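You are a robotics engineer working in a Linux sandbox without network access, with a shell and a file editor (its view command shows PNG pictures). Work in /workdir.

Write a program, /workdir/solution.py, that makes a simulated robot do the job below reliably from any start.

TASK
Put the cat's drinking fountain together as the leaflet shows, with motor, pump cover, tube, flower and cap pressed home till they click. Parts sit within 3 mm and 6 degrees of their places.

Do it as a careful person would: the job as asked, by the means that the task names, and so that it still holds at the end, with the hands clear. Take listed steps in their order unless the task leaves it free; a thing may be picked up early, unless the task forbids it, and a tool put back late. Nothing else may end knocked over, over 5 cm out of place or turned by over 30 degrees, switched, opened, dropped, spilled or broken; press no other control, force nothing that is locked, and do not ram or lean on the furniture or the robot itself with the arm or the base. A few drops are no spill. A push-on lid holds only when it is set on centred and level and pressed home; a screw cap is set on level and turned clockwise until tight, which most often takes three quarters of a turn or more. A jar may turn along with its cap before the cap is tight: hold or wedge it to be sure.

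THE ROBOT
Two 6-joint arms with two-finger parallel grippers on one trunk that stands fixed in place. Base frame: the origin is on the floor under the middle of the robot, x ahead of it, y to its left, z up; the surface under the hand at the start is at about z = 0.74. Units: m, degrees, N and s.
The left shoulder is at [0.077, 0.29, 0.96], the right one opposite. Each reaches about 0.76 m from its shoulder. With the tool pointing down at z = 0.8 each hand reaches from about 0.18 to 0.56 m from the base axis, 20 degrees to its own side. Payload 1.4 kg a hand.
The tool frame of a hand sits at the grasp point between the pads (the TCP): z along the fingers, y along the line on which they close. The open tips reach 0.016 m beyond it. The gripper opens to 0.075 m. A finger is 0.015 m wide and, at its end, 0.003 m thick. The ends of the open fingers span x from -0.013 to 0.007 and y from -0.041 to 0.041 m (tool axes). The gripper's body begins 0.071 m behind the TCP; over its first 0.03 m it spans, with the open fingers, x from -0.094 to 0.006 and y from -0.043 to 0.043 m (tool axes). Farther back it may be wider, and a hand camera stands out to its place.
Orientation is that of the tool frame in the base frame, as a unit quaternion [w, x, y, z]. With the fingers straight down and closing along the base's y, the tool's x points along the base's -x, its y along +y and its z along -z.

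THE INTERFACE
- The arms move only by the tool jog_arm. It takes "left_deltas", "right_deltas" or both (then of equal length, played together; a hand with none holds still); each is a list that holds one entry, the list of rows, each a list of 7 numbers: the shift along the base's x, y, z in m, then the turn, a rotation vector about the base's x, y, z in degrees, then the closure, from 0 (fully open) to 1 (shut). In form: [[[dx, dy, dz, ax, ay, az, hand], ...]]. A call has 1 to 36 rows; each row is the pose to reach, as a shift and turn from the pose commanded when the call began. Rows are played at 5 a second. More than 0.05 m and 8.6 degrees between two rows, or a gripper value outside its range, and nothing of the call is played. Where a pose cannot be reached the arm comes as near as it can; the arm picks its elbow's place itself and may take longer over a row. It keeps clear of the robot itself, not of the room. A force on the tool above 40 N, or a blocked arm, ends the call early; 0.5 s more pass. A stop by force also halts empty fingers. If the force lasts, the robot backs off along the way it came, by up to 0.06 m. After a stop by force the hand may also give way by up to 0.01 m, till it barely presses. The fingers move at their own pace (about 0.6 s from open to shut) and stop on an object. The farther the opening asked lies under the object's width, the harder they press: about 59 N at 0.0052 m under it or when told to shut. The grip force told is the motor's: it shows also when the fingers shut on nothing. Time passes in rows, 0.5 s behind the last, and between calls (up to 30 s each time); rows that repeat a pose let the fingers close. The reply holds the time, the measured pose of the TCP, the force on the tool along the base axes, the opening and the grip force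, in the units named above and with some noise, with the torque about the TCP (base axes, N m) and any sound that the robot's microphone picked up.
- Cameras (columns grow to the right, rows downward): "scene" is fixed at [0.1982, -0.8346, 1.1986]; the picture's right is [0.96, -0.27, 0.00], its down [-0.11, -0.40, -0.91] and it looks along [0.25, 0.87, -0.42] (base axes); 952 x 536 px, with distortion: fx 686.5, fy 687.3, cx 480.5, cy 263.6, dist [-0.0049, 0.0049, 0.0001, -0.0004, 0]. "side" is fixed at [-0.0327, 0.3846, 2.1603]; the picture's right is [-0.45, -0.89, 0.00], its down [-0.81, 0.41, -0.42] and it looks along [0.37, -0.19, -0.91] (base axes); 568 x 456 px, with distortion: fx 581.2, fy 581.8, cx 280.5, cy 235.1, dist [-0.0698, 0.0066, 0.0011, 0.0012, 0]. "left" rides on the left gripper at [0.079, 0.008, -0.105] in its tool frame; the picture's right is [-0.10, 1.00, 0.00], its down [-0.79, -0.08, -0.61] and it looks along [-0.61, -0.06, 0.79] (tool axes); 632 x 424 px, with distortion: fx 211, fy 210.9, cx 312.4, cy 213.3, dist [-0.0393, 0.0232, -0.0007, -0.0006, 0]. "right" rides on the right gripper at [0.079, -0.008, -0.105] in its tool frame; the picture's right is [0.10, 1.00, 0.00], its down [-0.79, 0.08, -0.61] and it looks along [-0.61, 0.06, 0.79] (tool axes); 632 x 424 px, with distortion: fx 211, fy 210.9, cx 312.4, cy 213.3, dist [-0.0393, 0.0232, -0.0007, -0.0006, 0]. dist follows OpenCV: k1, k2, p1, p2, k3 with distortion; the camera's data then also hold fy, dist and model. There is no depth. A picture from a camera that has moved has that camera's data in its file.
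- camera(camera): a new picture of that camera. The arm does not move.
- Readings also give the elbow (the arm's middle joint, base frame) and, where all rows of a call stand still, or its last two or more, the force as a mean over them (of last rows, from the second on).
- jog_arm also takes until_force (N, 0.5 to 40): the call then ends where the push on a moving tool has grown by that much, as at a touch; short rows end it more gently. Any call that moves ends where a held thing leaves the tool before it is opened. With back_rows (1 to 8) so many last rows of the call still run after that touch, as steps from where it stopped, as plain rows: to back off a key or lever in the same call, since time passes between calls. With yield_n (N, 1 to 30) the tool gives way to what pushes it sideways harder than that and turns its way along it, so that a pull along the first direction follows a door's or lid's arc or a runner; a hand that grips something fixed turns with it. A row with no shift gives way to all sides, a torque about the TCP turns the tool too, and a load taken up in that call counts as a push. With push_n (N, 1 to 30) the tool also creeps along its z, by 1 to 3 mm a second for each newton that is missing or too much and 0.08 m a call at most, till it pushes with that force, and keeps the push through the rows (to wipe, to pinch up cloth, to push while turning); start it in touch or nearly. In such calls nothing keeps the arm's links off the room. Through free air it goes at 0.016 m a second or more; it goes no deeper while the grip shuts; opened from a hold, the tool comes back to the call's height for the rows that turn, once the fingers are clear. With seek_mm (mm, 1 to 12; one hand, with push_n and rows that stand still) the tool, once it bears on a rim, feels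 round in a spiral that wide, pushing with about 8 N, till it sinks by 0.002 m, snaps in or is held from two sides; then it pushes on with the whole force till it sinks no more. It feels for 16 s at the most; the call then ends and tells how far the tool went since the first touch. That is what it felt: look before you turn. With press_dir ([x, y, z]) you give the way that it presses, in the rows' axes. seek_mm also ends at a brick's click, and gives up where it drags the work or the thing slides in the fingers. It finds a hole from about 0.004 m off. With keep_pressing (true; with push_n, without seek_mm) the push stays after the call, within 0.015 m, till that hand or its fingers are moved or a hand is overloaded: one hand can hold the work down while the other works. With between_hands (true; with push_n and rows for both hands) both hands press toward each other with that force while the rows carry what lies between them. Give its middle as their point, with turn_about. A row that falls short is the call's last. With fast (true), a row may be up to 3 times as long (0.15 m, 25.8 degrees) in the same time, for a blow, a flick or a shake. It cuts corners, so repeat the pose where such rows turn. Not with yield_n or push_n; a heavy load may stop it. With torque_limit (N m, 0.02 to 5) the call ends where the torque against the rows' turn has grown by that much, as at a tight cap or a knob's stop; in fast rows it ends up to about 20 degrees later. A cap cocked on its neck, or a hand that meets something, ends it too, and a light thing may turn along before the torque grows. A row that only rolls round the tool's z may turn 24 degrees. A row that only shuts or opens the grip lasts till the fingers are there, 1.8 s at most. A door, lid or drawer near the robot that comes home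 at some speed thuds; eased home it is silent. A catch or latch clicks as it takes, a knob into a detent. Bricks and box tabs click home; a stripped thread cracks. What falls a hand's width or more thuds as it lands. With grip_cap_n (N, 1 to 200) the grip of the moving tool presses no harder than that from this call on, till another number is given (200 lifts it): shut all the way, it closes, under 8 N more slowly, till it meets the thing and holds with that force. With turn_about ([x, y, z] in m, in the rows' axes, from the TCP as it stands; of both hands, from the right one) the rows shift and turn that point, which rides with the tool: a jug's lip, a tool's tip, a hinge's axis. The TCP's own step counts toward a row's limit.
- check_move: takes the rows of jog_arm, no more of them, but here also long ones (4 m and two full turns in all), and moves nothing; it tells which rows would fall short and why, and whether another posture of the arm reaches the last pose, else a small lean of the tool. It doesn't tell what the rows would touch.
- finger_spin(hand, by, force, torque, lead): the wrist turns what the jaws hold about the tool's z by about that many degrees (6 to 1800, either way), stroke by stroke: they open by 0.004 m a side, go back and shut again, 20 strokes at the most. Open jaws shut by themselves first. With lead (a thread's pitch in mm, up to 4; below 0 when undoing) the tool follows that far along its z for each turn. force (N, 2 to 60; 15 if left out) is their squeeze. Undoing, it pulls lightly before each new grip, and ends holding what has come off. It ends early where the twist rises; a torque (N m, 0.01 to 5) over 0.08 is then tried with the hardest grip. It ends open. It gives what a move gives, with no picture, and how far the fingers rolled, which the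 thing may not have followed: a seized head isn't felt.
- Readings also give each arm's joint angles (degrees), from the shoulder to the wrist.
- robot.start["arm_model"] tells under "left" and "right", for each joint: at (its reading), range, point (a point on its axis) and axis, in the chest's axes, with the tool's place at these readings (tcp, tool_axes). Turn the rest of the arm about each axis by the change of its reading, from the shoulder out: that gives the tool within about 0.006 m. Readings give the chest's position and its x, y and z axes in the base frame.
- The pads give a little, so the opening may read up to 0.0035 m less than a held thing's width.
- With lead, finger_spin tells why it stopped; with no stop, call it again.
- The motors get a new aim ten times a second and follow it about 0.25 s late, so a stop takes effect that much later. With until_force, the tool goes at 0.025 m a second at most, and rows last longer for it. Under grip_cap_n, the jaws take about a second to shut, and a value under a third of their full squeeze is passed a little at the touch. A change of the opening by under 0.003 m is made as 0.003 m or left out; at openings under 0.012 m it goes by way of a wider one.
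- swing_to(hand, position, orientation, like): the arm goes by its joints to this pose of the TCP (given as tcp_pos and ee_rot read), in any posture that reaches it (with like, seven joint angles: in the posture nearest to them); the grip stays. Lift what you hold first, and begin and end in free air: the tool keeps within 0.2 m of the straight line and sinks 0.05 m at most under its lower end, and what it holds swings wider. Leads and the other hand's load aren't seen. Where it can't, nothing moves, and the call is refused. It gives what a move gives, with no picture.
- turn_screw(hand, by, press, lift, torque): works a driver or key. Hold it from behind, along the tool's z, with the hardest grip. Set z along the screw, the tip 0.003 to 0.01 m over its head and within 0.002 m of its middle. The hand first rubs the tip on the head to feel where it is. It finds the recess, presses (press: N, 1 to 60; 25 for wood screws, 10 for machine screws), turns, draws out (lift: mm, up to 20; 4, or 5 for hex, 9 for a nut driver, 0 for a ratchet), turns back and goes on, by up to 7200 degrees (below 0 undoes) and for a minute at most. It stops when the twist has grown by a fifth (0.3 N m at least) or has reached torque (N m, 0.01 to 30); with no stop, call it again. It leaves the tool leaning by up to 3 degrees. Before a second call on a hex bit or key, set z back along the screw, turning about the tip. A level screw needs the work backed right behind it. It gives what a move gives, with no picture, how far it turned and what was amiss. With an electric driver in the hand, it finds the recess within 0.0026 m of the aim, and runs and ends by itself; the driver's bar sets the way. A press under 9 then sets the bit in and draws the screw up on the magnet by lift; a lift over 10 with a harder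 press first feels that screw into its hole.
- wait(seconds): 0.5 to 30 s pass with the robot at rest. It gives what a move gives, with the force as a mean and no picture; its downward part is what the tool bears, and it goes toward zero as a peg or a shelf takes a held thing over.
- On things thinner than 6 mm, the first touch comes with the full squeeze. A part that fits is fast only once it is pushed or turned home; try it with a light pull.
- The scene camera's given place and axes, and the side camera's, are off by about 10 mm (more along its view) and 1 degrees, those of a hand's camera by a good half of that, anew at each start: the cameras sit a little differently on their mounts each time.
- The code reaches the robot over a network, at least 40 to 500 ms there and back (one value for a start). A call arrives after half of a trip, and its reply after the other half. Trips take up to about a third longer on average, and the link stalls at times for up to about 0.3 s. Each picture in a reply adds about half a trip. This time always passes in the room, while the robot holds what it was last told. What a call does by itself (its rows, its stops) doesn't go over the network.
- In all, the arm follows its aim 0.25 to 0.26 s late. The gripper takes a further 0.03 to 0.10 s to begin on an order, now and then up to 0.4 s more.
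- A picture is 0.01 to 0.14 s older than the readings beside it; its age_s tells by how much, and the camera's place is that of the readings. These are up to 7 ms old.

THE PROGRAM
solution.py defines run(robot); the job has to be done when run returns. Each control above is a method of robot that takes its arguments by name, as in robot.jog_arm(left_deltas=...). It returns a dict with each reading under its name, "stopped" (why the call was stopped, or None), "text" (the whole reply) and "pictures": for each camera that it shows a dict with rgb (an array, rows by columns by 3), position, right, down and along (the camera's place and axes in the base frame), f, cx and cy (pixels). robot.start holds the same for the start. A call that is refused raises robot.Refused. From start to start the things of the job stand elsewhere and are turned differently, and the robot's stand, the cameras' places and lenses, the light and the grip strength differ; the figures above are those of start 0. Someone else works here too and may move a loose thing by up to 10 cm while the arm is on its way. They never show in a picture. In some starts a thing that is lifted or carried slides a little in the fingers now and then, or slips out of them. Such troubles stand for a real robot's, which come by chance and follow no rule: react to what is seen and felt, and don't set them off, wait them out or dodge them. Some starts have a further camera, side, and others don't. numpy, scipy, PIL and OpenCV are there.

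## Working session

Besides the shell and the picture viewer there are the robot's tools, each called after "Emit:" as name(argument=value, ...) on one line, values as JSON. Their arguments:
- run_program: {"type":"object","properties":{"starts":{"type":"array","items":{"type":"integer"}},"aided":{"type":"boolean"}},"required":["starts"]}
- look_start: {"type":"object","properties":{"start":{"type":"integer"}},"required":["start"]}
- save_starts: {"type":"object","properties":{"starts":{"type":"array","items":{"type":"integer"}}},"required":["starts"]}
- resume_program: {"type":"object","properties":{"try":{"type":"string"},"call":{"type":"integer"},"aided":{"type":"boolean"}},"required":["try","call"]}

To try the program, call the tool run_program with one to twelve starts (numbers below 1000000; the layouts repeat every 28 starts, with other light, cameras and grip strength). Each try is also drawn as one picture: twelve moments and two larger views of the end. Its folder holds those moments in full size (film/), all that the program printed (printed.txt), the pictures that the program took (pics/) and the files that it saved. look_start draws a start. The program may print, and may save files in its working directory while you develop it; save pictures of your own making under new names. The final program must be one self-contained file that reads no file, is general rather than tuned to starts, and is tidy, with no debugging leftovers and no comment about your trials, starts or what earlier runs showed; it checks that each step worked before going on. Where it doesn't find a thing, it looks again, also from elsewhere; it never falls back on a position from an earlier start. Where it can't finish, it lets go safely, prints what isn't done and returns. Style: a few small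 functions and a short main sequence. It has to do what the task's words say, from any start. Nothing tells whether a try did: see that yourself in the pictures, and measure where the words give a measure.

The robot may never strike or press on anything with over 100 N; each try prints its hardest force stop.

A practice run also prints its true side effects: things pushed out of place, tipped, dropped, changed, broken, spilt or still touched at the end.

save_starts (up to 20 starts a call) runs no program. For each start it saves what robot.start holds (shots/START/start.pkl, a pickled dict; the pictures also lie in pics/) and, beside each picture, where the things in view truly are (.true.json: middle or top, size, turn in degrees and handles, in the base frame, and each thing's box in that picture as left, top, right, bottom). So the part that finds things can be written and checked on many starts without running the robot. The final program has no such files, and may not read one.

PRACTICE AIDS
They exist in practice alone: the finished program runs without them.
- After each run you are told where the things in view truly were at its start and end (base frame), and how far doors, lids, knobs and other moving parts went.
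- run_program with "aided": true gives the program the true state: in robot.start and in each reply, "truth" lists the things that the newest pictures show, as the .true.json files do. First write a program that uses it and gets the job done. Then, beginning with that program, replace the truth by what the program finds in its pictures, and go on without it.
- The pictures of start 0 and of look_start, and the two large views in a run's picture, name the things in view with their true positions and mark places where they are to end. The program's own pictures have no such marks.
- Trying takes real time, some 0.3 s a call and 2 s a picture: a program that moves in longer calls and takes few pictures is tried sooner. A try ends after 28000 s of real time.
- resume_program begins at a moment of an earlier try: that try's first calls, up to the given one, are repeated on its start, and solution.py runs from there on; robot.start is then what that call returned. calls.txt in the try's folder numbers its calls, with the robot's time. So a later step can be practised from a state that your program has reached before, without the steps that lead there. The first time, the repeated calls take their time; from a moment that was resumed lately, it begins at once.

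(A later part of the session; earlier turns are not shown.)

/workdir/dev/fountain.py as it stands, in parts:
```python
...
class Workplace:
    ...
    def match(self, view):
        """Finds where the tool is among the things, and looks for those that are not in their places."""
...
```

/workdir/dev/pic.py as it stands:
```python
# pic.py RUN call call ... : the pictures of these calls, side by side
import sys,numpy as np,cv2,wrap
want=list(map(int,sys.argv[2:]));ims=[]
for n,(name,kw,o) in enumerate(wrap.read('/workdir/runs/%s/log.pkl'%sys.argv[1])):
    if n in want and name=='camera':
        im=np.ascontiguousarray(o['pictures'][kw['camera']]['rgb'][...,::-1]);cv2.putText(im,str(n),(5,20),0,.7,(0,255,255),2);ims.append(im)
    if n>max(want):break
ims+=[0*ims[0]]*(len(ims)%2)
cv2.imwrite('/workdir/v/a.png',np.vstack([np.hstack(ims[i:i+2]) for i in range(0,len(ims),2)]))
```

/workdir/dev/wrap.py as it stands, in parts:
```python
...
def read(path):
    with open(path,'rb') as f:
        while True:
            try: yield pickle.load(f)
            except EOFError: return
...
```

```bash
cd /workdir/dev; ./q 045_start143 775 990 150 | grep -v "SINK\| sink \|steer\|unload" | cut -c1-150 | head -150
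```

```text
#776 @r [-0.2 -0.3 0.1 0.2 -0.3 0.] 
#777 r set_fingers [594.1 -506.7 780.2] L[-0.7 -0.8 -0.] F 1.3 w 27.3 
#778 r pick [590.5 -504.9 794.6] L[2.9 -2.6 5.7] F -2.7 w 27.3 e[-1.9 3.9 -2.] f15.1/12 t0.9/1
#779 @r [0.1 -0.3 -0.3 -0. 0. 0.] h0.86 e[-0.8 4.3 -0.4] f13.5/12 t1.5/1 
#779 INSERT right [0. 0. 72.7]
#779 ENTER right [0. 0. 72.7]
#779 COME_TO_WATCH left [466.3 41.4 853.2]
#780 r travel [308.1 -417.3 974.5] L[-0.5 0.6 1.] F -1.7 w 27.3 e[-2.2 6.1 -7.1] f195.9/145 t25.1/24
#781 l travel [515.2 233.3 987.6] L[1.3 -0.4 -1.4] F 0.5 w 75.1 
#782 l come_to_watch [515.2 233.3 987.5] L[0. 0. 0.1] F 0.9 w 75.1 
#783 @l [-1.3 -0.4 1.1 0. 0.4 -0.1] basi 1526/78
#784 @l [-0.1 0. 0.1 0.1 0.3 -0.] basi 1526/77
#786 r travel [467.1 42. 929.8] L[1. -0. 0.9] F -2.3 w 26.7 e[2.9 1.1 -8.] f149.1/137 t0.7/3
#788 @l [-0. 0. -0. 0. -0. -0.] basi 745/67
#788 watch e[4.1 0.4 -7.8] f149.0/137 t1.5/3
#793 @l [0. 0. -0. -0. -0. 0.] basi 568/58
#793 watch e[3.9 0.4 -7.8] f128.0/113 t0.6/4
#800 @l [0. 0. -0. -0. -0. 0.] basi 493/57
#800 watch e[2.9 -5.2 -3.] f117.2/108 t0.7/4
#802 r relax [470.4 45.8 898.5] L[0.1 -2.6 -4.6] F 2.8 w 26.7 e[2.1 -5.1 -3.3] f117.5/106 t1.2/4
#808 r relax [472.2 50.6 895.2] L[0.4 -1.8 -5.1] F 3.6 w 26.7 e[0.6 -8.8 -1.9] f114.1/76 t1.8/20
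#810 @l [0. 0. -0. -0. -0. -0.] basi 292/67
#810 watch e[0.2 -8.9 -0.8] f113.0/76 t1.7/20
#811 r enter [471.9 50.9 896.1] L[0.6 -2.1 -2.] F -1.3 w 26.7 e[0.5 -9.1 -1.7] f113.9/76 t2.1/20
#813 r relax [469.3 46.7 897.9] L[1.1 -2.6 -0.6] F -2.0 w 26.7 e[-1.3 -8.5 -2.6] f115.8/80 t0.5/18
#820 follow basin [472.1 43.5 774.7] -> [472.1 43.5 774.7] False true off [1.9 5.5 0.3]
#820 @l [0. -0. 0. 0. 0. 0.] basi 279/35
#820 watch e[0.6 -7.1 -3.6] f101.8/77 t0.6/11
#821 r enter [467.3 46.4 884.3] L[3.1 -2.3 1.9] F -2.9 w 26.7 e[0.1 -7.1 -3.9] f103.1/78 t0.4/11
#826 r relax [467.7 46. 886.] L[1.4 -2.8 -1.4] F -2.0 w 26.7 e[0.8 -7.4 -2.6] f104.8/79 t0.7/12
#835 @l [0. -0. -0. -0. -0. 0.] basi 92/76
#835 watch e[3.4 -10.2 -2.5] f80.7/78 t1.1/0
#836 r enter [466.4 49.5 864.1] L[2.1 -0.8 -0.4] F -2.2 w 26.7 e[3.2 -10.5 -3.2] f82.4/79 t1.3/0
#845 @l [0. -0. 0. -0. -0. -0.] basi 56/100
#845 watch e[3.9 -11.1 -2.5] f80.7/78 t0.9/0
#846 r enter [466.7 49.5 863.6] L[2.2 -2.2 0.6] F -2.7 w 26.7 e[3.1 -10.6 -3.3] f82.5/79 t1.0/0
#854 @l [0. -0. 0. -0. 0. 0.] basi 56/100
#854 watch e[3.3 -11.2 -3.8] f81.0/78 t0.4/0
#855 r enter [467.2 49.9 863.2] L[1.6 -3.5 -1.1] F -2.4 w 26.7 e[3.7 -11.2 -3.4] f82.6/79 t0.5/0
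#862 r relax [466.6 51.5 861.5] L[1.7 -2.5 -2.5] F 0.4 w 26.7 e[4.6 -12.1 -2.7] f80.9/78 t0.3/0
#864 @l [0. -0. 0. -0. -0. -0.] basi 56/100
#864 watch e[-0.1 -10.8 -3.3] f81.5/78 t0.7/0
#865 r enter [471.3 49.5 862.9] L[1.9 -1.8 -0.] F -1.7 w 26.7 e[0.2 -11.1 -4.8] f83.0/78 t0.9/0
#873 @l [0. -0. 0. -0. 0. 0.] basi 56/100
#873 watch e[1.3 -8.1 -4.7] f81.8/78 t0.2/0
#874 r enter [469.2 46.2 862.2] L[0.5 -2.2 -0.1] F -2.1 w 26.7 e[1.8 -8. -4.7] f82.8/78 t0.2/0
#882 @l [-0. 0. -0. -0. -0. 0.] basi 113/90
#882 watch e[2.6 -6.5 -5.3] f82.5/78 t0.8/0
#883 r enter [467.8 44.8 861.8] L[1.3 -3.7 -1.4] F -1.9 w 26.7 e[2.1 -6.6 -5.4] f83.6/78 t1.1/0
#883 TROUBLE Trouble the dish does not go into its seat
#883 LET_GO right
#884 r let_go [467.8 44.8 861.8] L[1.3 -3.7 -1.4] F -0.9 w 26.7 e[2.1 -6.6 -5.4] f83.6/78 t1.1/0
#886 r travel [307.1 -417.5 968.9] L[-1.2 -0.3 -0.3] F -1.9 w 26.7 e[0.5 1.2 0.5] f192.1/137 t30.4/30
#887 l travel [307.4 414.3 969.6] L[-2.7 -0.3 0.5] F -0.3 w 75.1 
#888 r travel [531.3 -193.3 835.2] L[4.8 0. 0.] F -1.5 w 26.7 e[0.4 -4.3 -4.7] f54.9/49 t1.1/1
#889 follow basin [472.1 43.6 774.7] -> [472.1 43.6 774.7] False true off [1.9 5.4 0.3]
#889 @r [-0. -0. 0. -0. 0. 0.] h0.24 e[0.4 -4.3 -4.7] f54.9/49 t1.1/1 
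#897 LOSE dish [540. -192. 757.5] true off [4. 2. -0.5]
#897 RELEASE right 42.7
#898 r set_fingers [538.2 -193.6 782.8] L[-2.3 0.2 -0.5] F 0.2 w 42.6 e[-0.1 -3.2 -3.3] f2.5/0 t0.4/0
#899 r release [539.7 -193.3 808.2] L[-3.8 -0.1 0.] F -0.9 w 42.6 
#899 SEARCH 
#900 r travel [486. -202. 941.4] L[-4.1 -2.4 -1.4] F -0.9 w 42.6 
#901 r set_fingers [485.2 -203.1 940.8] L[0.7 1.1 0.6] F 0.5 w 74.5 
#902 follow basin [472.1 43.6 774.7] -> [491.6 46.6 775.1] True true off [-17.6 2.4 -0.1]
#902 follow cap [506.2 -402.8 747.6] -> [498.9 -390.2 747.8] True true off [11.1 -2.8 0.2]
#902 @r [1.9 -0.9 1.9 -0.2 -0.1 0.1] 
#903 r travel [496. -296.9 938.9] L[0.9 3.2 1.7] F -0.3 w 74.5 
#904 @r [-2.8 2.8 -0.9 0. 0.7 0.1] basi 853/75 flow 70/65
#904 NEXT_MOVE dish[548.6 -194.8 757.5] None
#904 plan right lean 25 r 495 joints [14. 48. 83. 25. 99. 15.] to [0. 0. 72.7] True
#904 PICK right dish[548.6 -194.8 757.5] [-2.3 4. 38.]
#905 r travel [545.9 -193.2 814.4] L[-1.9 -1.1 -2.3] F 1.1 w 74.5 
#906 r set_fingers [546. -193.5 813.9] L[-0.1 0.3 0.5] F 0.3 w 43.5 
#907 @r [4.1 -4.6 4.1 -0.7 0.3 -0.1] basi 89/69
#909 @r [0.9 -2.8 0.2 -0.4 0.4 -0.] basi 64/53 flow 13/69
#911 @r [0.1 0. 0.4 -0.5 0.5 0.1] basi 41/80
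#912 r set_fingers [543.5 -193.9 779.5] L[1.4 -0. 0.4] F 1.1 w 27.3 
#913 r pick [541. -194.1 796.3] L[3.9 0.2 3.5] F -2.3 w 27.3 e[9.6 10. -1.1] f16.5/15 t0.6/1
#914 @r [-1.5 0.6 -0.6 -0.3 0.1 0.2] h0.81 e[13. 10. -1.6] f17.0/15 t0.6/1 basi 83/67
#914 INSERT right [0. 0. 72.7]
#914 ENTER right [0. 0. 72.7]
#914 COME_TO_WATCH left [486. 50.9 851.5]
#915 r travel [307.9 -414.8 971.9] L[0.7 0.8 1.6] F -2.1 w 27.3 e[17.7 15. -0.6] f194.4/153 t23.3/23
#916 l travel [512. 245.3 987.2] L[2.3 1. -1.5] F -0.3 w 75.1 
#917 l come_to_watch [511.9 245.3 987.1] L[0.1 0. 0.1] F 1.1 w 75.1 
#918 follow basin [490. 53.9 774.9] -> [471.7 44.7 774.8] True true off [2.3 4.3 0.2]
#918 @l [0. 0. 0. -0. 0. 0.] basi 1517/36
#919 @l [0.2 0.1 1. 0.2 0.2 0.] basi 1525/77
#919 TROUBLE Moved the basin has been moved
#919 LET_GO right
#920 r let_go [307.9 -414.7 971.9] L[0. -0.1 0.] F -1.9 w 27.3 e[-0.9 5.5 -0.8] f194.5/153 t23.4/23
#921 l travel [306.1 413.5 967.7] L[-1.3 0.6 2.4] F -0.4 w 75.1 
#922 r travel [459.4 -160.3 874.3] L[0.2 -1.9 1.] F -2.2 w 27.3 e[-0.5 0.6 42.3] f54.0/56 t0.2/23
#923 follow basin [471.4 44.6 774.7] -> [487.2 47.4 774.8] True true off [-13.2 1.6 0.2]
#923 @r [2.8 4.4 -0.2 0.3 -0.1 0.3] h0.81 e[12.4 -1.1 42.5] f53.8/56 t0.4/23 
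#931 LOSE dish [456. -164. 757.5] true off [-2. 2. 33.5]
#931 RELEASE right 43.3
#932 r set_fingers [459.7 -161.3 811.] L[-0.1 -0.8 -1.9] F 0.1 w 43.2 e[5.3 -2.4 8.6] f-9.3/0 t0.3/0
#933 r release [458.8 -161.4 835.3] L[0.8 -0.7 -0.2] F -0.7 w 43.2 
#933 SEARCH 
#934 r travel [445. -168.1 941.7] L[0.1 -0.6 -1.9] F -0.1 w 43.2 
#935 r set_fingers [445. -167.9 941.8] L[0. -0.2 -0.1] F -0.3 w 75.1 
#936 @r [-1.7 2.5 0.1 -0.1 0.2 0.2] basi 1094/73
#937 r travel [461.7 -252.1 939.6] L[1.7 1.1 0.3] F 0.1 w 75.1 
#938 @r [-2.5 -0.4 -0.1 0.3 0.5 0.] basi 1476/76
#939 r travel [409.7 -91.3 939.5] L[-1.2 0.3 0.5] F -0.6 w 75.1 
#940 @r [5.1 0.6 -1.4 -0.5 -0.1 0.1] basi 1126/83
#940 NEXT_MOVE dish[451.9 -164.9 757.5] None
#940 plan right lean 25 r 410 joints [19. 31. 115. 9. 85. -14.] to [0. 0. 72.7] True
#940 PICK right dish[451.9 -164.9 757.5] [-4. -2.3 38.]
#941 r travel [447.5 -166.4 813.3] L[0.4 -0.8 -1.2] F -0.1 w 75.1 
#942 r set_fingers [448. -166.2 813.4] L[-0.5 -0.2 -0.2] F 0.0 w 44.1 
#943 @r [-1.8 -3.1 0.4 -0.8 -0.3 0.2] basi 743/81
#945 @r [-0.6 0.1 0.2 -0.7 -0.2 -0.1] basi 654/82
#947 @r [-0.2 1.2 0.5 -0.5 -0.3 0.1] basi 510/81
#948 r set_fingers [446.8 -165.2 778.7] L[-1.2 0.2 -0.5] F 0.7 w 27.3 
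#949 r pick [445.5 -165.9 796.9] L[0. 0. 0.] F -1.2 w 11.3 e[9.9 -4.9 -18.5] f18.0/0 t0.3/0 stopped in row 5 (right hand): the hthing left the tool; t
#949 TROUBLE Trouble the right arm was stopped
#949 LET_GO right
#950 r let_go [445.2 -165.4 796.6] L[0.3 -0.5 0.3] F -0.3 w 0.0 e[10.2 -5.5 -18.2] f17.7/0 t0.4/0
#950 LOSE dish [448.7 -163.3 775.2] true off [-5.7 -2.7 -18.2]
#950 RELEASE right 16.0
#951 r set_fingers [445.2 -165.4 796.5] L[0.3 -0.5 0.4] F -0.0 w 15.9 e[10.2 -5.5 -18.1] f17.6/0 t0.4/0
#952 r release [445.5 -166.2 821.] L[-0.1 0.3 1.8] F -1.0 w 15.9 
#952 SEARCH 
#953 r travel [441.1 -166.1 941.6] L[0. 0.4 0.2] F -0.4 w 15.9 
#954 r set_fingers [441.3 -166.1 941.6] L[-0.2 0. 0.] F 0.4 w 74.8 
#955 @r [0.4 0.9 1.4 0.2 0.1 -0.2] basi 1070/74
#956 r travel [460.5 -247.3 939.8] L[0. -0.8 0.2] F -0.0 w 74.8 
#957 @r [-1.9 0.7 0.5 0.6 0.5 0.] basi 1478/76
#958 r travel [404.5 -89.5 940.3] L[0.5 -0.1 -0.3] F -0.1 w 74.8 
#959 @r [3.7 1.1 -1.9 -0.2 0. 0.1] basi 1115/85
#959 NEXT_MOVE dish[443.8 -166.4 757.5] None
#959 plan right lean 25 r 402 joints [19. 30. 117. 8. 85. -14.] to [0. 0. 72.7] True
#959 PICK right dish[443.8 -166.4 757.5] [-4. -2.3 38.]
#960 r travel [441.3 -168.5 812.3] L[-1.6 -0.2 -0.2] F -0.2 w 74.8 
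#961 r set_fingers [441.9 -168. 813.] L[-0.5 -0.5 -0.7] F -0.1 w 44.1 
#962 @r [-3.1 -2.7 -0.4 -0.6 -0.4 0.1] basi 679/78
#965 @r [0.3 -0.1 0.4 -0.5 -0.2 -0.] basi 646/80
#967 @r [0.2 0.6 0.3 -0.4 -0.2 0.] basi 478/86
#968 r set_fingers [440.9 -168.2 778.2] L[0.8 0.3 -0.9] F 0.7 w 27.3 
#969 r pick [438.8 -169.6 795.5] L[2.8 1.8 1.8] F -2.8 w 27.3 e[12.1 -4.8 0.3] f16.4/15 t0.8/1
#970 @r [-0.7 0. -0.9 -0.2 -0. 0.1] h0.84 e[13.5 -3.5 0.6] f16.1/15 t0.9/1 basi 608/85
#970 INSERT right [0. 0. 72.7]
#970 ENTER right [-0. 0. 72.7]
#970 COME_TO_WATCH left [484.6 43.1 851.6]
#971 r travel [307.7 -413.5 970.4] L[-0.1 1.1 1.3] F -2.0 w 27.3 e[19.8 1.1 1.] f193.2/151 t24.0/24
#972 l travel [517.5 237.9 985.9] L[0.9 -0.1 0.] F 0.1 w 75.1 
#973 l come_to_watch [517.5 237.9 985.6] L[0. 0. 0.4] F 0.2 w 75.1 
```

```bash
cd /workdir/dev; ./q 045_start143 779 836 150 | cut -c1-150; sed -n 60,125p wrap.py | cut -c1-260
```

```text
#779 @r [0.1 -0.3 -0.3 -0. 0. 0.] h0.86 e[-0.8 4.3 -0.4] f13.5/12 t1.5/1 
#779 INSERT right [0. 0. 72.7]
#779 ENTER right [0. 0. 72.7]
#779 COME_TO_WATCH left [466.3 41.4 853.2]
#780 r travel [308.1 -417.3 974.5] L[-0.5 0.6 1.] F -1.7 w 27.3 e[-2.2 6.1 -7.1] f195.9/145 t25.1/24
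#781 l travel [515.2 233.3 987.6] L[1.3 -0.4 -1.4] F 0.5 w 75.1 
#782 l come_to_watch [515.2 233.3 987.5] L[0. 0. 0.1] F 0.9 w 75.1 
#783 @l [-1.3 -0.4 1.1 0. 0.4 -0.1] basi 1526/78
#784 @l [-0.1 0. 0.1 0.1 0.3 -0.] basi 1526/77
#786 r travel [467.1 42. 929.8] L[1. -0. 0.9] F -2.3 w 26.7 e[2.9 1.1 -8.] f149.1/137 t0.7/3
#788 @l [-0. 0. -0. 0. -0. -0.] basi 745/67
#788 watch e[4.1 0.4 -7.8] f149.0/137 t1.5/3
#789 r steer [466.6 39. 905.6] L[2.6 2.1 3.1] F -1.1 w 26.7 e[3.6 0.5 -8.7] f124.8/111 t1.3/3
#790 r steer [469.3 42.5 910.6] L[2.6 0.6 1.1] F -2.0 w 26.7 e[4.6 0.5 -7.7] f129.9/114 t0.1/4
#791 r steer [469.9 41.5 908.6] L[2. 0.2 1.1] F -1.2 w 26.7 e[4.1 0.4 -7.7] f127.9/113 t0.3/4
#793 @l [0. 0. -0. -0. -0. 0.] basi 568/58
#793 watch e[3.9 0.4 -7.8] f128.0/113 t0.6/4
#794 r steer [470.8 41.7 903.1] L[0.2 -0.8 -1.6] F 3.2 w 26.7 e[2.7 -1.1 -7.4] f122.6/112 t0.4/2
#795 r steer [470.7 41.6 902.4] L[-1.4 -1.8 -3.6] F 4.6 w 26.7 e[2.8 -1.3 -7.7] f121.9/111 t0.9/2
#796 r steer [470.4 42. 902.1] L[-2.7 -3.1 -5.2] F 4.0 w 26.7 e[3.2 -1.6 -7.4] f121.6/110 t0.5/3
#797 r steer [470. 42.4 901.5] L[-3.7 -4.9 -6.3] F 3.7 w 26.7 e[3.7 -1.9 -6.8] f121.0/109 t0.4/3
#798 r steer [470.2 42.1 901.2] L[-4.8 -6.3 -7.1] F 4.9 w 26.7 e[3.4 -1.6 -6.5] f120.7/108 t0.5/4
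#800 @l [0. 0. -0. -0. -0. 0.] basi 493/57
#800 watch e[2.9 -5.2 -3.] f117.2/108 t0.7/4
#801 r steer [470.5 43.2 899.7] L[-6.8 -9.2 -6.] F 2.6 w 26.7 e[1.3 -4. -4.6] f118.8/111 t0.8/2
#802 r relax [470.4 45.8 898.5] L[0.1 -2.6 -4.6] F 2.8 w 26.7 e[2.1 -5.1 -3.3] f117.5/106 t1.2/4
#802 SINK right 69.7 6
#803 r sink [472.9 48.1 895.7] L[-2.4 -4.9 -8.9] F 7.9 w 26.7 e[0.4 -7.6 -1.6] f114.8/82 t0.5/17
#804 r sink [472.3 48.5 894.4] L[-10. -12.4 -14.6] F 10.4 w 26.7 e[0. -8. -0.3] f113.5/76 t0.6/20
#805 r sink [472.1 48.2 893.] L[-13.1 -15. -18.1] F 14.7 w 26.7 e[0.2 -7.9 1.1] f112.1/76 t0.5/20
#806 r unload [471.7 48.8 894.7] L[-7.4 -11. -10.5] F 5.2 w 26.7 e[-0.2 -8.3 -1.5] f113.7/76 t0.9/20
#807 r unload [472.6 48.7 895.5] L[-2.2 -5.7 -5.5] F 1.1 w 26.7 e[-1.1 -8.3 -2.3] f114.4/76 t1.0/20
#808 r relax [472.2 50.6 895.2] L[0.4 -1.8 -5.1] F 3.6 w 26.7 e[0.6 -8.8 -1.9] f114.1/76 t1.8/20
#810 @l [0. 0. -0. -0. -0. -0.] basi 292/67
#810 watch e[0.2 -8.9 -0.8] f113.0/76 t1.7/20
#811 r enter [471.9 50.9 896.1] L[0.6 -2.1 -2.] F -1.3 w 26.7 e[0.5 -9.1 -1.7] f113.9/76 t2.1/20
#812 r steer [470.4 44.1 897.7] L[-1.3 -7.9 -0.6] F -2.1 w 26.7 e[-2.7 -6.2 -2.6] f115.8/82 t0.8/17
#813 r relax [469.3 46.7 897.9] L[1.1 -2.6 -0.6] F -2.0 w 26.7 e[-1.3 -8.5 -2.6] f115.8/80 t0.5/18
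#813 SINK right 69.7 6
#814 r sink [469.3 46.4 890.2] L[1.1 -2.3 0.1] F -0.8 w 26.7 e[-1.3 -8.1 -2.9] f108.1/76 t0.5/15
#815 r sink [468.2 46.6 884.8] L[2.2 -2.5 -1.5] F 0.7 w 26.7 e[-0.1 -7.3 -2.5] f102.7/76 t0.7/13
#816 r sink [467.8 46.8 881.9] L[2.6 -2.7 -5.6] F 9.4 w 26.7 e[0.2 -7.6 -0.6] f99.8/77 t0.4/12
#817 r unload [467.9 46. 882.6] L[-1.4 -5.3 -3.8] F 2.8 w 26.7 e[0.2 -6.6 -1.3] f100.5/77 t0.8/12
#818 r unload [467.8 46.3 883.] L[2.6 -2.2 -0.8] F 1.4 w 26.7 e[0.3 -7. -2.7] f100.9/77 t0.7/11
#820 follow basin [472.1 43.5 774.7] -> [472.1 43.5 774.7] False true off [1.9 5.5 0.3]
#820 @l [0. -0. 0. 0. 0. 0.] basi 279/35
#820 watch e[0.6 -7.1 -3.6] f101.8/77 t0.6/11
#821 r enter [467.3 46.4 884.3] L[3.1 -2.3 1.9] F -2.9 w 26.7 e[0.1 -7.1 -3.9] f103.1/78 t0.4/11
#822 r steer [469.1 44.1 886.7] L[2.5 -4.4 1.2] F -2.7 w 26.7 e[-0.6 -5.9 -4.3] f105.5/81 t0.5/11
#823 r steer [469.3 43.7 887.4] L[1.8 -6.1 -0.2] F -1.3 w 26.7 e[-0.8 -5.6 -4.] f106.2/82 t0.8/11
#824 r steer [469.2 43.6 887.2] L[1.1 -7.7 -1.4] F -3.1 w 26.7 e[-0.7 -5.5 -2.8] f106.0/82 t0.6/11
#825 r steer [469.2 43.2 886.6] L[0.5 -8.8 -2.] F -0.8 w 26.7 e[-0.8 -5.1 -3.2] f105.4/82 t0.7/11
#826 r relax [467.7 46. 886.] L[1.4 -2.8 -1.4] F -2.0 w 26.7 e[0.8 -7.4 -2.6] f104.8/79 t0.7/12
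#826 SINK right 69.7 6
#827 r sink [467.6 46.4 882.3] L[1.5 -3.2 -4.7] F 4.7 w 26.7 e[0.9 -6.8 -2.9] f101.1/77 t0.5/11
#828 r sink [467. 45.2 879.7] L[-6.5 -9.6 -8.9] F 4.3 w 26.7 e[1.6 -6.5 -1.2] f98.4/78 t0.9/10
#829 r sink [465.9 45. 873.7] L[-4.9 -8.8 -6.1] F 1.7 w 26.7 e[1.9 -6.1 -3.2] f92.4/77 t1.3/7
#830 r sink [467.3 44.8 868.] L[1.8 -1.7 -0.4] F -1.4 w 26.7 e[2.5 -5.9 -3.5] f86.7/77 t1.4/3
#831 r sink [467.9 44.5 862.5] L[1.1 -1.4 -1.9] F 0.4 w 26.7 e[1.8 -4.5 -3.] f81.2/78 t1.5/1
#832 r sink [467.9 44.7 860.6] L[1.2 -1.5 -6.] F 7.8 w 26.7 e[2.8 -4.9 -2.1] f79.3/78 t1.0/0
#833 r unload [467.8 44.6 861.7] L[1.3 -1.4 -2.7] F -0.8 w 26.7 e[1.9 -4.8 -2.2] f80.4/78 t1.0/0
#835 @l [0. -0. -0. -0. -0. 0.] basi 92/76
#835 watch e[3.4 -10.2 -2.5] f80.7/78 t1.1/0
#836 r enter [466.4 49.5 864.1] L[2.1 -0.8 -0.4] F -2.2 w 26.7 e[3.2 -10.5 -3.2] f82.4/79 t1.3/0
        who=sys._getframe(1).f_code.co_name
        if who=='match':S['shares']={b.things[0]:F.overall({t:r[t] for t in b.things}) for b in bodies}
        if who=='fitted' and sys._getframe(1).f_locals['swivel']==0 and sys._getframe(1).f_locals['play'][0]<2 and not sys._getframe(1).f_locals['slide']:view.arm.held_share=r[bodies[0].things[0]].share
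        if who=='astray':
            t=bodies[0].things[0];S.setdefault('check',[]).append((t,r[t],F.norm(np.cross(t.middle-F.Thing(t.kind,before[0]).middle,F.unit(t.middle-view.eye))),F.step_between(before[0],t.pose)))
        return r
    F.fit=fit
    mt=F.Workplace.match
    def match(w,view):
        S['w']=w;S['view']=view;t0=view.tool;mt(w,view);a=view.arm
        say('  look',a.hand[0],'corr',F.step_between(t0,view.tool),'held %.2f'%getattr(a,'held_share',0) if a.held else '',heldinfo(a),' '.join('%s %d/%.0f'%(t.kind.name[-6:][:4],c,100*s) for t,(c,s) in S.get('shares',{}).items() if c>0 and (s<.7 or t.kind is 
    F.Workplace.match=match
    wa=F.Workplace.watch
    def watch(w,arm,own):
        v=wa(w,arm,own);say('  watch',heldinfo(arm));return v
    F.Workplace.watch=watch
    lo=F.Workplace.lose
    def lose(w,t):
        say('LOSE',t.kind.name,t.middle,'true off',terr(t));lo(w,t)
    F.Workplace.lose=lose
    fo=F.Workplace.follow
    def follow(w,view,group,*a):
        p=group[0].middle;r=fo(w,view,group,*a);say('  follow',group[0].kind.name,p,'->',group[0].middle,r,'true off',terr(group[0]));return r
    F.Workplace.follow=follow
    def traced(name,after=None):
        fn=getattr(F,name,None)
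        if fn is None:return
        def short(a):
            if isinstance(a,F.Thing):return '%s%s'%(a.kind.name,a.middle)
            if isinstance(a,F.Kind):return a.name
            if isinstance(a,F.Arm):return a.hand
            if isinstance(a,np.ndarray):return str(a) if a.size<7 else str(a.reshape(-1,4,4)[0,:3,3]) if a.shape[-2:]==(4,4) else ''
            return '' if hasattr(a,'fountain') else str(a)[:60]
        def g(*a,**k):
            say(name.upper(),*map(short,a))
            try:r=fn(*a,**k)
            except F.Trouble as e:
                if not hasattr(e,'said'):e.said=1;say('TROUBLE',type(e).__name__,e)
                raise
            if after:after(r,*a)
            return r
        setattr(F,name,g)
    def aft_survey(r,w,*a):say(' map',len(w.things),[k.name for k in w.missing()],' '.join('%s%s'%(t.kind.name[-6:],terr(t)[:2].round()) for t in w.things),[a.error for a in w.arms])
    def aft_move(m,w,t,*a):
        if m:
            T=t.pose@m.grasp;say(' plan',m.arm.hand,'lean %.0f r %.0f'%(F.angle_of(-m.grasp[2,0],-m.grasp[2,2]),np.linalg.norm((T[:3,3]-m.arm.base)[:2])),'joints',m.arm.joints_for(T).round(),'to',m.place[:3,3],m.is_seat)
        else: say(' no plan')
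    def aft_insert(r,w,*a):
      for t,*c in S.pop('check',[]):
        u=true(t);say(' seated' if t in w.fountain else ' ASTRAY',t.kind.name,'off',terr(t)-terr(w.basin),u and (u['foot_top_z'],u['tilt'],u['yaw']),true(w.basin) and true(w.basin)['yaw'],'check %d/%.2f %.1f'%(*c[0],c[1]),c[2],'due',w.clicks_due)
    traced('survey',aft_survey);traced('next_move',aft_move);traced('insert');traced('check_seat',aft_insert)
    traced('examine',lambda r,w,t:say(' examined',t.kind.name,t.tilt,'true',true(t) and true(t)['tilt'],terr(t)));traced('search')
    for n in('touch_down','pick','put_down','slide_basin','enter','sink','press','come_to_watch','release','let_go','drag','press_on','rescue','check_seated','fetch','clear'):traced(n)
    return S
def main(robot,replay=None,upto=None,job=None):
    import fountain as F
    __import__('shutil').copy('/workdir/dev/fountain.py','used.txt');P=Proxy(robot,replay,upto);out=open('trace.txt','w');instrument(F,P,out);t=time.time()
    try: job(F,P) if job else F.run(P)
    except Exception: traceback.print_exc(file=out);print(traceback.format_exc().split('\n')[-2])
    out.flush();print('calls',P.n,'real %.0f cpu %.0f'%(time.time()-t,time.process_time()))
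```

```bash
cd /workdir/dev; ls -la ../runs/045_start143/; PYTHONPATH=.:$PYTHONPATH timeout 200 python pic.py 045_start143 779 787 788 793 834 835
```

```text
total 270912
drwxr-xr-x   4 agent agent      4096 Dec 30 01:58 .
drwxr-xr-x 188 agent agent      4096 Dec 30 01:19 ..
-rw-r--r--   1 agent agent     25148 Jan  1  1970 calls.txt
drwxr-xr-x   2 agent agent      4096 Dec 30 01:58 film
-rw-r--r--   1 agent agent   1202100 Jan  1  1970 film.png
-rw-r--r--   1 agent agent 275886085 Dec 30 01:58 log.pkl
drwxr-xr-x   2 agent agent     20480 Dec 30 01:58 pics
-rw-r--r--   1 agent agent       314 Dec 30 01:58 printed.txt
-rw-r--r--   1 agent agent       131 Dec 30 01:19 solution.py
-rw-r--r--   1 agent agent    138953 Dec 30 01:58 trace.txt
-rw-r--r--   1 agent agent    101283 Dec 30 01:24 used.txt
```

View /workdir/v/a.png

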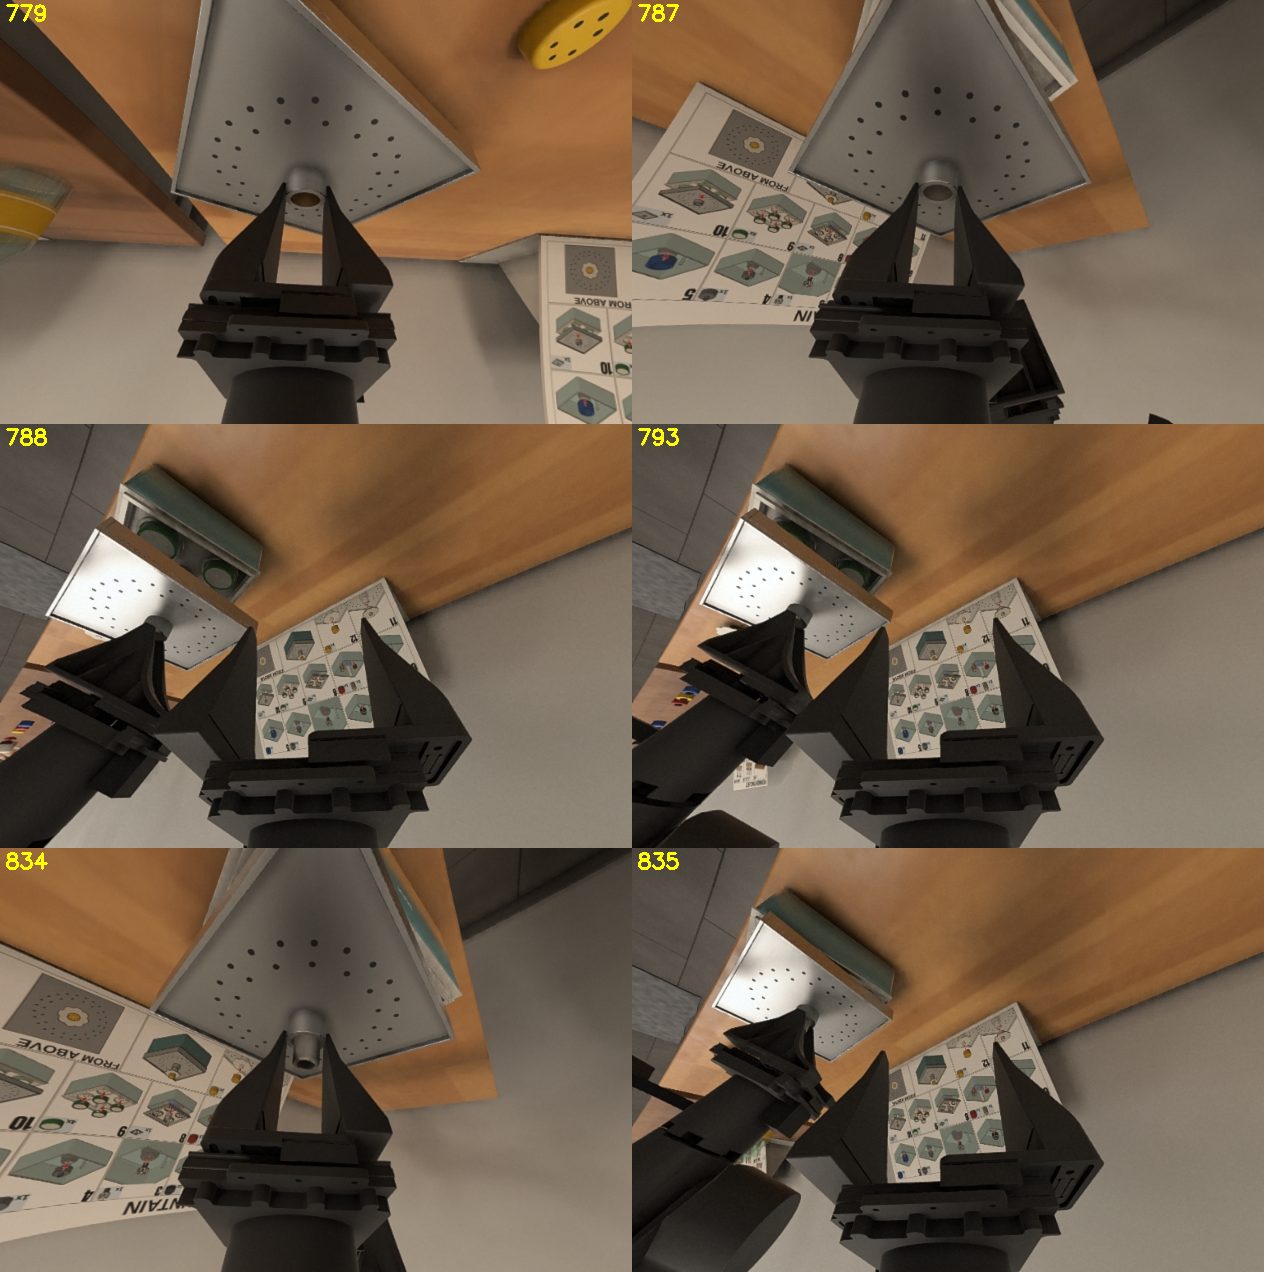

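```bash
cd /workdir/dev; cat fx.py; sed -n 1,58p wrap.py | cut -c1-240
```

```text
import sys,numpy as np
from wrap import read
run,a,b=sys.argv[1],int(sys.argv[2]),int(sys.argv[3])
np.set_printoptions(precision=1,suppress=True,linewidth=200)
for n,(name,kw,o) in enumerate(read(f'/workdir/runs/{run}/log.pkl')):
    if n>b: break
    if n<a: continue
    s=f'#{n} {name[:3]} '
    if name=='jog_arm':
        h='left' if 'left_deltas' in kw else 'right'
        d=np.array(kw[h+'_deltas'][0][-1])
        s+=f"{h[0]} d{d[:3]*1000} r{d[3:6]} p{np.array(o[h+'_tcp_pos'])*1000} F{np.array(o.get(h+'_mean force',o[h+'_ft_force']))} T{np.round(o[h+'_wrist_torque'],2).tolist()} j{np.array(o[h+'_joint angles'])[[1,3,4,5]]}"
    for u in o.get('truth') or []:
        if u['name'] in('pump cover','riser tube','flower spout','bubbler cap','drinking dish','fountain basin'):
            s+=f" {u['name'].split()[-1][:3]}{(np.array(u['centre'])*1000).round().astype(int).tolist()}t{u['tilt']}"
    print(s)
# development wrapper: logs every call for offline replay, and prints errors against the truth
import os,sys,pickle,time,zlib,traceback,functools
os.environ.setdefault('OMP_NUM_THREADS','1');os.environ.setdefault('OPENBLAS_NUM_THREADS','1')
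import numpy as np,cv2
cv2.setNumThreads(1)
np.set_printoptions(precision=1,suppress=True,linewidth=200)
NAMES={'fountain basin':'basin','pump motor':'motor','pump rotor':'rotor','pump cover':'pump cover','pump sleeve':'sleeve','riser tube':'tube','mineral cartridge':'cartridge','level float':'float','filter holder':'filter holder','carbon fil
class End(BaseException): pass
def read(path):
    with open(path,'rb') as f:
        while True:
            try: yield pickle.load(f)
            except EOFError: return
class Proxy:
    def __init__(s,robot,replay=None,upto=None,out='log.pkl'):
        s.r=robot;s.n=0;s.upto=upto;s.old=read(replay) if replay else None
        s.f=open(out,'wb') if out else None;s.truth=[];s.Refused=robot.Refused if robot else RuntimeError
        s.start=next(s.old)[2] if replay else robot.start;s.rec('start',{},s.start)
    def rec(s,name,kw,o):
        if s.f: pickle.dump((name,kw,o),s.f);s.f.flush()
        s.o=o
        if o.get('truth'): s.truth=o['truth']
    def __getattr__(s,name):
        def call(**kw):
            s.n+=1
            if s.old and (s.upto is None or s.n<=s.upto):
                e=next(s.old,None)
                if e is None or e[0]!=name: raise End('replay ends at %d: %s'%(s.n,e and e[0]))
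                o=e[2]
            elif s.r is None: raise End('upto')
            else: o=getattr(s.r,name)(**kw)
            s.rec(name,kw,o);return o
        return call
def instrument(F,P,out):
    def say(*a): print('#%d'%P.n,*a,file=out,flush=True)
    def true(t):
        c=[u for u in P.truth if NAMES.get(u['name'])==t.kind.name]
        return min(c,key=lambda u:np.linalg.norm(1000*np.array(u['centre'])-t.middle)) if c else None
    def terr(t):
        u=true(t);return 1000*np.array(u['centre'])-t.middle if u else np.full(3,np.nan)
    S={}
    def heldinfo(arm):
        w=S.get('w');t=arm.held
        if not(t and w and w.fountain):return ''
        u,b=true(t),true(w.basin)
        if not(u and b):return ''
        est=F.Thing(t.kind,arm.tool@arm.grip)
        d=(1000*(np.array(u['centre'])-b['centre'])-(est.middle-w.basin.middle))
        return 'relerr %s foot %.1f/%.0f tilt %.1f/%d'%(d,est.pose[2,3]-740,1000*u['foot_top_z'][0]-740,np.degrees(np.arccos(min(1,est.pose[2,2]))),u['tilt'])
    mv=F.Arm.move
    def move(arm,*a,**k):
        try: return mv(arm,*a,**k)
        finally:
            ex=[l[:150] for l in arm.reply['text'].split('\n') if not l.startswith(('left_','right_','chest','time_s','stops so','left joints','right joints'))]
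            say('   jog',arm.hand[0],sys._getframe(2 if sys._getframe(1).f_code.co_name in('nudge','rise','bear') else 1).f_code.co_name,arm.tool[:3,3],'lag',arm.lag,'F %.1f w %.1f'%(arm.push,arm.width),heldinfo(arm),*ex)
    F.Arm.move=move
    ft=F.fit;fits=[]
    def fit(view,bodies,*a,**k):
```

```bash
cd /workdir/dev; ls -t | head -60 | tr '\n' ' '; ls -la /tmp/*.pkl | head -20; cat > yw.py <<'E'
import sys,numpy as np
from wrap import read
run,a,b=sys.argv[1],int(sys.argv[2]),int(sys.argv[3])
for n,(name,kw,o) in enumerate(read(f'/workdir/runs/{run}/log.pkl')):
    if n>b: break
    if n<a: continue
    s=f'#{n} {name[:3]} '
    if 'right_joint angles' in o:s+=str(o['right_joint angles'])+' w%.1f'%(1000*o['right_width'])
    for u in o.get('truth') or []:
        if u['name'] in('drinking dish','fountain basin'):
            s+=f" {u['name'].split()[-1][:3]}{(np.array(u['centre'])*1000).round().astype(int).tolist()}t{u['tilt']} y{u['yaw']}"
    print(s)
E
PYTHONPATH=.:$PYTHONPATH timeout 100 python yw.py 045_start143 776 795
```

```text
__pycache__ fountain.py t2.py e1.py t1.py evs.sh ex4.py ex3.py pic2.py ex2.py ex1.py mem.py wrap.py cs2.py cs1.py mkcs.py mock.txt t11.py h2.py sk2.py h1.py ld.py st.py sk.py pz.py fx.py pre.py gh.py g10.py ct1.py ct2.py hd5.py ct mkct.py hd4.py hd3.py hd mkhd.py hs.py pic.py g9.py g8.py fd mkfd.py exp.py same.py lint.py sv2.py fdl.py g7.py g6.py g5.pkl g5.py tl.py m1.py ds mkds.py t12.py tf.py mv.py -rw-r--r-- 1 agent agent  1686111 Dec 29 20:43 /tmp/cs_038_start117.pkl
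-rw-r--r-- 1 agent agent 15173380 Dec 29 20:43 /tmp/cs_038_start128.pkl
-rw-r--r-- 1 agent agent 15173350 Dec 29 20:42 /tmp/cs_038_start131.pkl
-rw-r--r-- 1 agent agent 15170709 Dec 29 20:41 /tmp/cs_038_start133.pkl
-rw-r--r-- 1 agent agent 11800246 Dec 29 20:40 /tmp/cs_038_start136.pkl
-rw-r--r-- 1 agent agent 15174152 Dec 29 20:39 /tmp/cs_038_start137.pkl
-rw-r--r-- 1 agent agent 15171350 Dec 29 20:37 /tmp/cs_038_start138.pkl
-rw-r--r-- 1 agent agent 16860250 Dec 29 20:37 /tmp/cs_038_start139.pkl
-rw-r--r-- 1 agent agent 15172896 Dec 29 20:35 /tmp/cs_039_start133.pkl
-rw-r--r-- 1 agent agent 15173376 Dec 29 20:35 /tmp/cs_039_start136.pkl
-rw-r--r-- 1 agent agent 15173200 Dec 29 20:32 /tmp/cs_039_start140.pkl
-rw-r--r-- 1 agent agent 15173666 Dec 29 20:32 /tmp/cs_039_start141.pkl
-rw-r--r-- 1 agent agent 15173841 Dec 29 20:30 /tmp/cs_039_start142.pkl
-rw-r--r-- 1 agent agent 15173054 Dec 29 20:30 /tmp/cs_039_start148.pkl
-rw-r--r-- 1 agent agent 15171195 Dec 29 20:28 /tmp/cs_039_start150.pkl
-rw-r--r-- 1 agent agent 15173085 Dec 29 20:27 /tmp/cs_039_start151.pkl
-rw-r--r-- 1 agent agent 14310620 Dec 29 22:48 /tmp/ex_029_start79.pkl
-rw-r--r-- 1 agent agent 19130500 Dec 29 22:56 /tmp/ex_035_close.pkl
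-rw-r--r-- 1 agent agent 13232507 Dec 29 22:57 /tmp/ex_035_start47.pkl
-rw-r--r-- 1 agent agent 14183847 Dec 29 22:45 /tmp/ex_042_start168.pkl
#776 cam  bas[474, 49, 775]t0 y-81.0 dis[602, -495, 757]t0 y-120.0
#777 jog [-21.3, 66.1, 0.0, 48.7, 39.8, 81.7, -20.7] w27.3 bas[474, 49, 775]t0 y-81.0 dis[603, -497, 757]t0 y-120.0
#778 jog [-21.2, 64.9, 0.0, 47.4, 43.1, 81.7, -20.7] w27.3 bas[474, 49, 775]t0 y-81.0 dis[598, -496, 771]t1 y-120.0
#779 cam  bas[474, 49, 775]t0 y-81.0 dis[598, -496, 771]t1 y-120.0
#780 jog [-23.7, 7.9, 0.0, 97.1, 72.5, 90.6, 0.0] w27.3 bas[474, 49, 775]t0 y-81.0 dis[305, -404, 945]t24 y-147.0
#781 jog [-23.7, 7.9, 0.0, 97.1, 72.5, 90.6, 0.0] w27.3 bas[474, 49, 775]t0 y-81.0 dis[306, -405, 946]t24 y-147.0
#782 jog [-23.7, 7.9, 0.0, 97.1, 72.5, 90.6, 0.0] w27.3 bas[474, 49, 775]t0 y-81.0 dis[306, -405, 946]t23 y-147.0
#783 cam  bas[474, 49, 775]t0 y-81.0 dis[306, -405, 946]t23 y-147.0
#784 cam  bas[474, 49, 775]t0 y-81.0 dis[306, -405, 946]t23 y-147.0
#785 jog [41.1, 50.3, 0.0, 44.4, 58.4, 91.3, 0.9] w26.7 bas[474, 49, 775]t0 y-81.0 dis[476, 50, 899]t3 y-91.0
#786 jog [41.1, 50.3, 0.0, 44.4, 58.4, 91.4, 0.9] w26.7 bas[474, 49, 775]t0 y-81.0 dis[476, 50, 899]t3 y-91.0
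#787 cam  bas[474, 49, 775]t0 y-81.0 dis[476, 50, 899]t3 y-91.0
#788 cam  bas[474, 49, 775]t0 y-81.0 dis[476, 50, 899]t3 y-91.0
#789 jog [40.8, 48.1, 0.0, 54.2, 50.6, 90.8, -0.6] w26.7 bas[474, 49, 775]t0 y-81.0 dis[475, 47, 874]t3 y-90.0
#790 jog [40.8, 47.7, 0.0, 53.9, 49.9, 90.4, -0.8] w26.7 bas[474, 49, 775]t0 y-81.0 dis[479, 51, 880]t4 y-90.0
#791 jog [40.6, 47.8, 0.0, 54.1, 49.7, 89.9, -1.2] w26.7 bas[474, 49, 775]t0 y-81.0 dis[479, 50, 878]t4 y-89.0
#792 cam  bas[474, 49, 775]t0 y-81.0 dis[479, 50, 878]t4 y-89.0
#793 cam  bas[474, 49, 775]t0 y-81.0 dis[479, 50, 878]t4 y-89.0
#794 jog [40.6, 46.7, 0.0, 57.8, 46.2, 89.8, -1.9] w26.7 bas[474, 49, 775]t0 y-81.0 dis[479, 49, 873]t2 y-90.0
#795 jog [40.5, 46.2, 0.0, 58.9, 45.2, 89.4, -1.9] w26.7 bas[474, 49, 775]t0 y-81.0 dis[479, 49, 872]t2 y-90.0
```

```bash
cd /workdir/dev; cat mkhd.py; cat hd5.py; ls hd | head -40; du -sh hd; cat hs.py | head -30
```

```text
# collects the looks at held parts that matched poorly (and some others), from logged runs, with the program each used
import sys,os,types,pickle,glob,numpy as np,wrap,io,contextlib
from multiprocessing import Pool
def job(run):
    F=types.ModuleType('old');sys.modules['old']=F;exec(compile(open('/workdir/runs/%s/used.txt'%run).read(),'old','exec'),F.__dict__)
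    P=wrap.Proxy(None,'/workdir/runs/%s/log.pkl'%run,310 if run=='036_start117' else None,None);out=[];mh=F.Workplace.match_held;ft=F.fit;first=[]
    def fit(view,bodies,*a,**k):
        r=ft(view,bodies,*a,**k);first.append(r);return r
    F.fit=fit
    def match_held(w,view,pushed):
        arm=view.arm;t=arm.held;first.clear()
        rec=dict(run=run,n=P.n,pic=P.o['pictures'][arm.hand],tool=view.tool.copy(),mount=view.mount,width=arm.width,grip=arm.grip.copy(),kind=t.kind.name,pushed=pushed,
                 others=[(o.kind.name,o.pose.copy()) for o in w.things if o is not t],basin=w.basin.middle)
        mh(w,view,pushed);share=first[0][t].share
        c=[u for u in P.truth if wrap.NAMES.get(u['name'])==t.kind.name];b=[u for u in P.truth if u['name']=='fountain basin']
        if c and b and (share<.56 or t.kind.name=='tube' and P.n%3==0):
            u=min(c,key=lambda u:np.linalg.norm(1000*np.array(u['centre'])-t.middle));rec.update(true=u,tb=b[0]['centre'],share=share,after=arm.grip.copy());out.append(rec)
    F.Workplace.match_held=match_held
    try:
        with contextlib.redirect_stdout(io.StringIO()):F.run(P)
    except BaseException as e:print(run,repr(e)[:80])
    pickle.dump(out,open('/workdir/dev/hd/%s.pkl'%run,'wb'));return run,len(out)
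if __name__=='__main__':
    os.makedirs('hd',exist_ok=True)
    for r in Pool(2,maxtasksperchild=1).imap(job,sys.argv[1:]):print(*r,flush=True)
from hd3 import *
ft=F.fit;L=[]
def fit(*a,**k):
    r=ft(*a,**k);t=a[1][0].things[0];L.append((t.pose,r[t]));return r
F.fit=fit
for f in sorted(glob.glob('hd/*.pkl')):
    for r in pickle.load(open(f,'rb')):
        L.clear();view,thing,w=setup(r);Workplace.match_held(w,view,r['pushed']);old=Thing(thing.kind,L[0][0]);k=[p is thing.pose for p,m in L].index(True)
        e=lambda t:1000*(np.array(r['true']['centre'])-r['tb'])-(t.middle-r['basin'])
        if k:print(r['run'][:3],r['run'][9:],r['n'],r['kind'][:8],'P'*r['pushed'],'%.2f'%r['share'],'k',k,'%d/%.2f'%L[k][1],'tilt',r['true']['tilt'],'old %.0f new %.0f'%(tilt(old.pose),tilt(thing.pose)),e(old),e(thing))
027_start55.pkl
028_start58.pkl
028_start67.pkl
028_start69.pkl
028_start71.pkl
029_start76.pkl
029_start79.pkl
036_start116.pkl
036_start117.pkl
036_start122.pkl
036_start125.pkl
108M	hd
import re,glob,collections,numpy as np
S=collections.defaultdict(list)
for f in sorted(glob.glob('/workdir/runs/0[23]*/trace.txt')):
    run=f.split('/')[-2]
    if run<'026' or run[:3] in('032','033','035'):continue
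    kind=ph=None;last=None
    for l in open(f):
        m=re.match(r'#(\d+) (PICK)\s+\w+ ([a-z ]+)\[',l)
        if m:kind=m[3];ph='pick'
        m=re.match(r'#(\d+) (PUT_DOWN|ENTER|SINK|LET_GO)',l)
        if m:ph=m[2]
        m=re.match(r'#(\d+)   look .*held ([\d.]+) relerr \[(.*?)\] foot (\S+) tilt ([\d.]+)/(\d+)',l)
        if m:
            sh=float(m[2]);dt=float(m[5])-float(m[6]);S[kind].append(sh)
            if (sh<.5 and kind not in('dish',)) or abs(dt)>4.5:
                if (kind,ph)!=last:print(run,m[1],kind,ph,sh,m[3].split(),m[5],m[6])
                last=kind,ph
for k,v in S.items():print(k,len(v),np.percentile(v,[0,1,5,50]).round(2))
```

```bash
cd /workdir/dev; cat hd3.py | head -30; python - <<'E'
import re,glob,numpy as np
for f in sorted(glob.glob('/workdir/runs/0[34]*/trace.txt')):
    run=f.split('/')[-2]
    if run<'033':continue
    first=False;kind=None
    for l in open(f):
        m=re.match(r'#(\d+) (PICK)\s+\w+ ([a-z ]+)\[',l)
        if m:kind=m[3];first=True
        m=re.match(r'#(\d+)   watch relerr \[(.*?)\] foot (\S+) tilt ([\d.]+)/(\d+)',l)
        if m:
            e=np.array(m[2].split(),float)
            if first and (abs(e[:2]).max()>3.5 or abs(e[2])>4.5 or abs(float(m[4])-int(m[5]))>2):print(run,m[1],kind,e,m[3],m[4],m[5])
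            first=False
E
sed -i 's/if c and b and (share<.56 or t.kind.name==.tube. and P.n%3==0):/if c and b and (share<.56 or t.kind.square):/; s/tb=b\[0\]\[.centre.\],/tb=b[0]["centre"],tby=b[0]["yaw"],bpose=w.basin.pose.copy(),/' mkhd.py; grep -n "square\|tby" mkhd.py | cut -c1-120
```

```text
from lab import *
import time
KIND={k.name:k for k in NAMES.values()}
def setup(r):
    view=View(r['pic'],r['tool'],r['mount']);view.blank_out(r['tool'],r['width'])
    thing=Thing(KIND[r['kind']],r['tool']@r['grip']);view.arm=types.SimpleNamespace(held=thing,grip=r['grip'].copy())
    w=types.SimpleNamespace(things=[Thing(KIND[k],p) for k,p in r['others']]+[thing]);return view,thing,w
def tilt(p):return np.degrees(np.arccos(np.clip(p[2,2],-1,1)))
def scan(r):
    view,thing,w=setup(r);arm=view.arm
    frame, closing = view.tool @ shift(z=PAD), view.tool[:3, 1]
    axis = unit(np.cross(np.cross(closing, (view.tool @ arm.grip)[:3, 2]), closing))
    frame[:3, :3] = np.c_[np.cross(closing, axis), closing, axis]
    out=[]
    for sw in range(-20,21,5):
        thing.pose = frame @ turn('y', sw) @ inv(frame) @ view.tool @ arm.grip
        m=fit(view,[Body([thing],frame,(1 if thing.kind.square else .04,.5,1.4,.7,2,2))],w.things)[thing]
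        out.append('%2d/%-2d'%(100*m.share,tilt(thing.pose)))
    return out,m.count
if __name__=='__main__':
    for f in sorted(glob.glob('hd/*.pkl')):
        last=None
        for r in pickle.load(open(f,'rb')):
            if r['share']<.56 and r['share']>0 and r['kind'] not in('dish','filter holder') and ((r['kind'],r['true']['tilt']//3)!=last or r['kind']=='tube'):
                o,c=scan(r);print(r['run'][:3],r['run'][9:],r['n'],r['kind'][:6],'true',r['true']['tilt'],'n',c,*o);last=r['kind'],r['true']['tilt']//3
036_start125 404 filter holder [-0.  -4.2  2.2] 146.5/147 0.8 1
038_start139 417 filter holder [-0.9  4.3 -3.7] 154.0/150 0.5 1
038_start139 791 dish [-1.5 -4.3  2.4] 150.3/152 0.5 0
041_start157 438 filter holder [-0.8 -4.   3.4] 148.5/151 0.8 0
044_start55 477 filter holder [ 1.   4.3 -0.7] 147.5/146 0.8 1
045_start143 788 dish [ 4.1  0.4 -7.8] 149.0/137 1.5 3
16:        if c and b and (share<.56 or t.kind.square):
17:            u=min(c,key=lambda u:np.linalg.norm(1000*np.array(u['centre'])-t.middle));rec.update(true=u,tb=b[0]["cent
```

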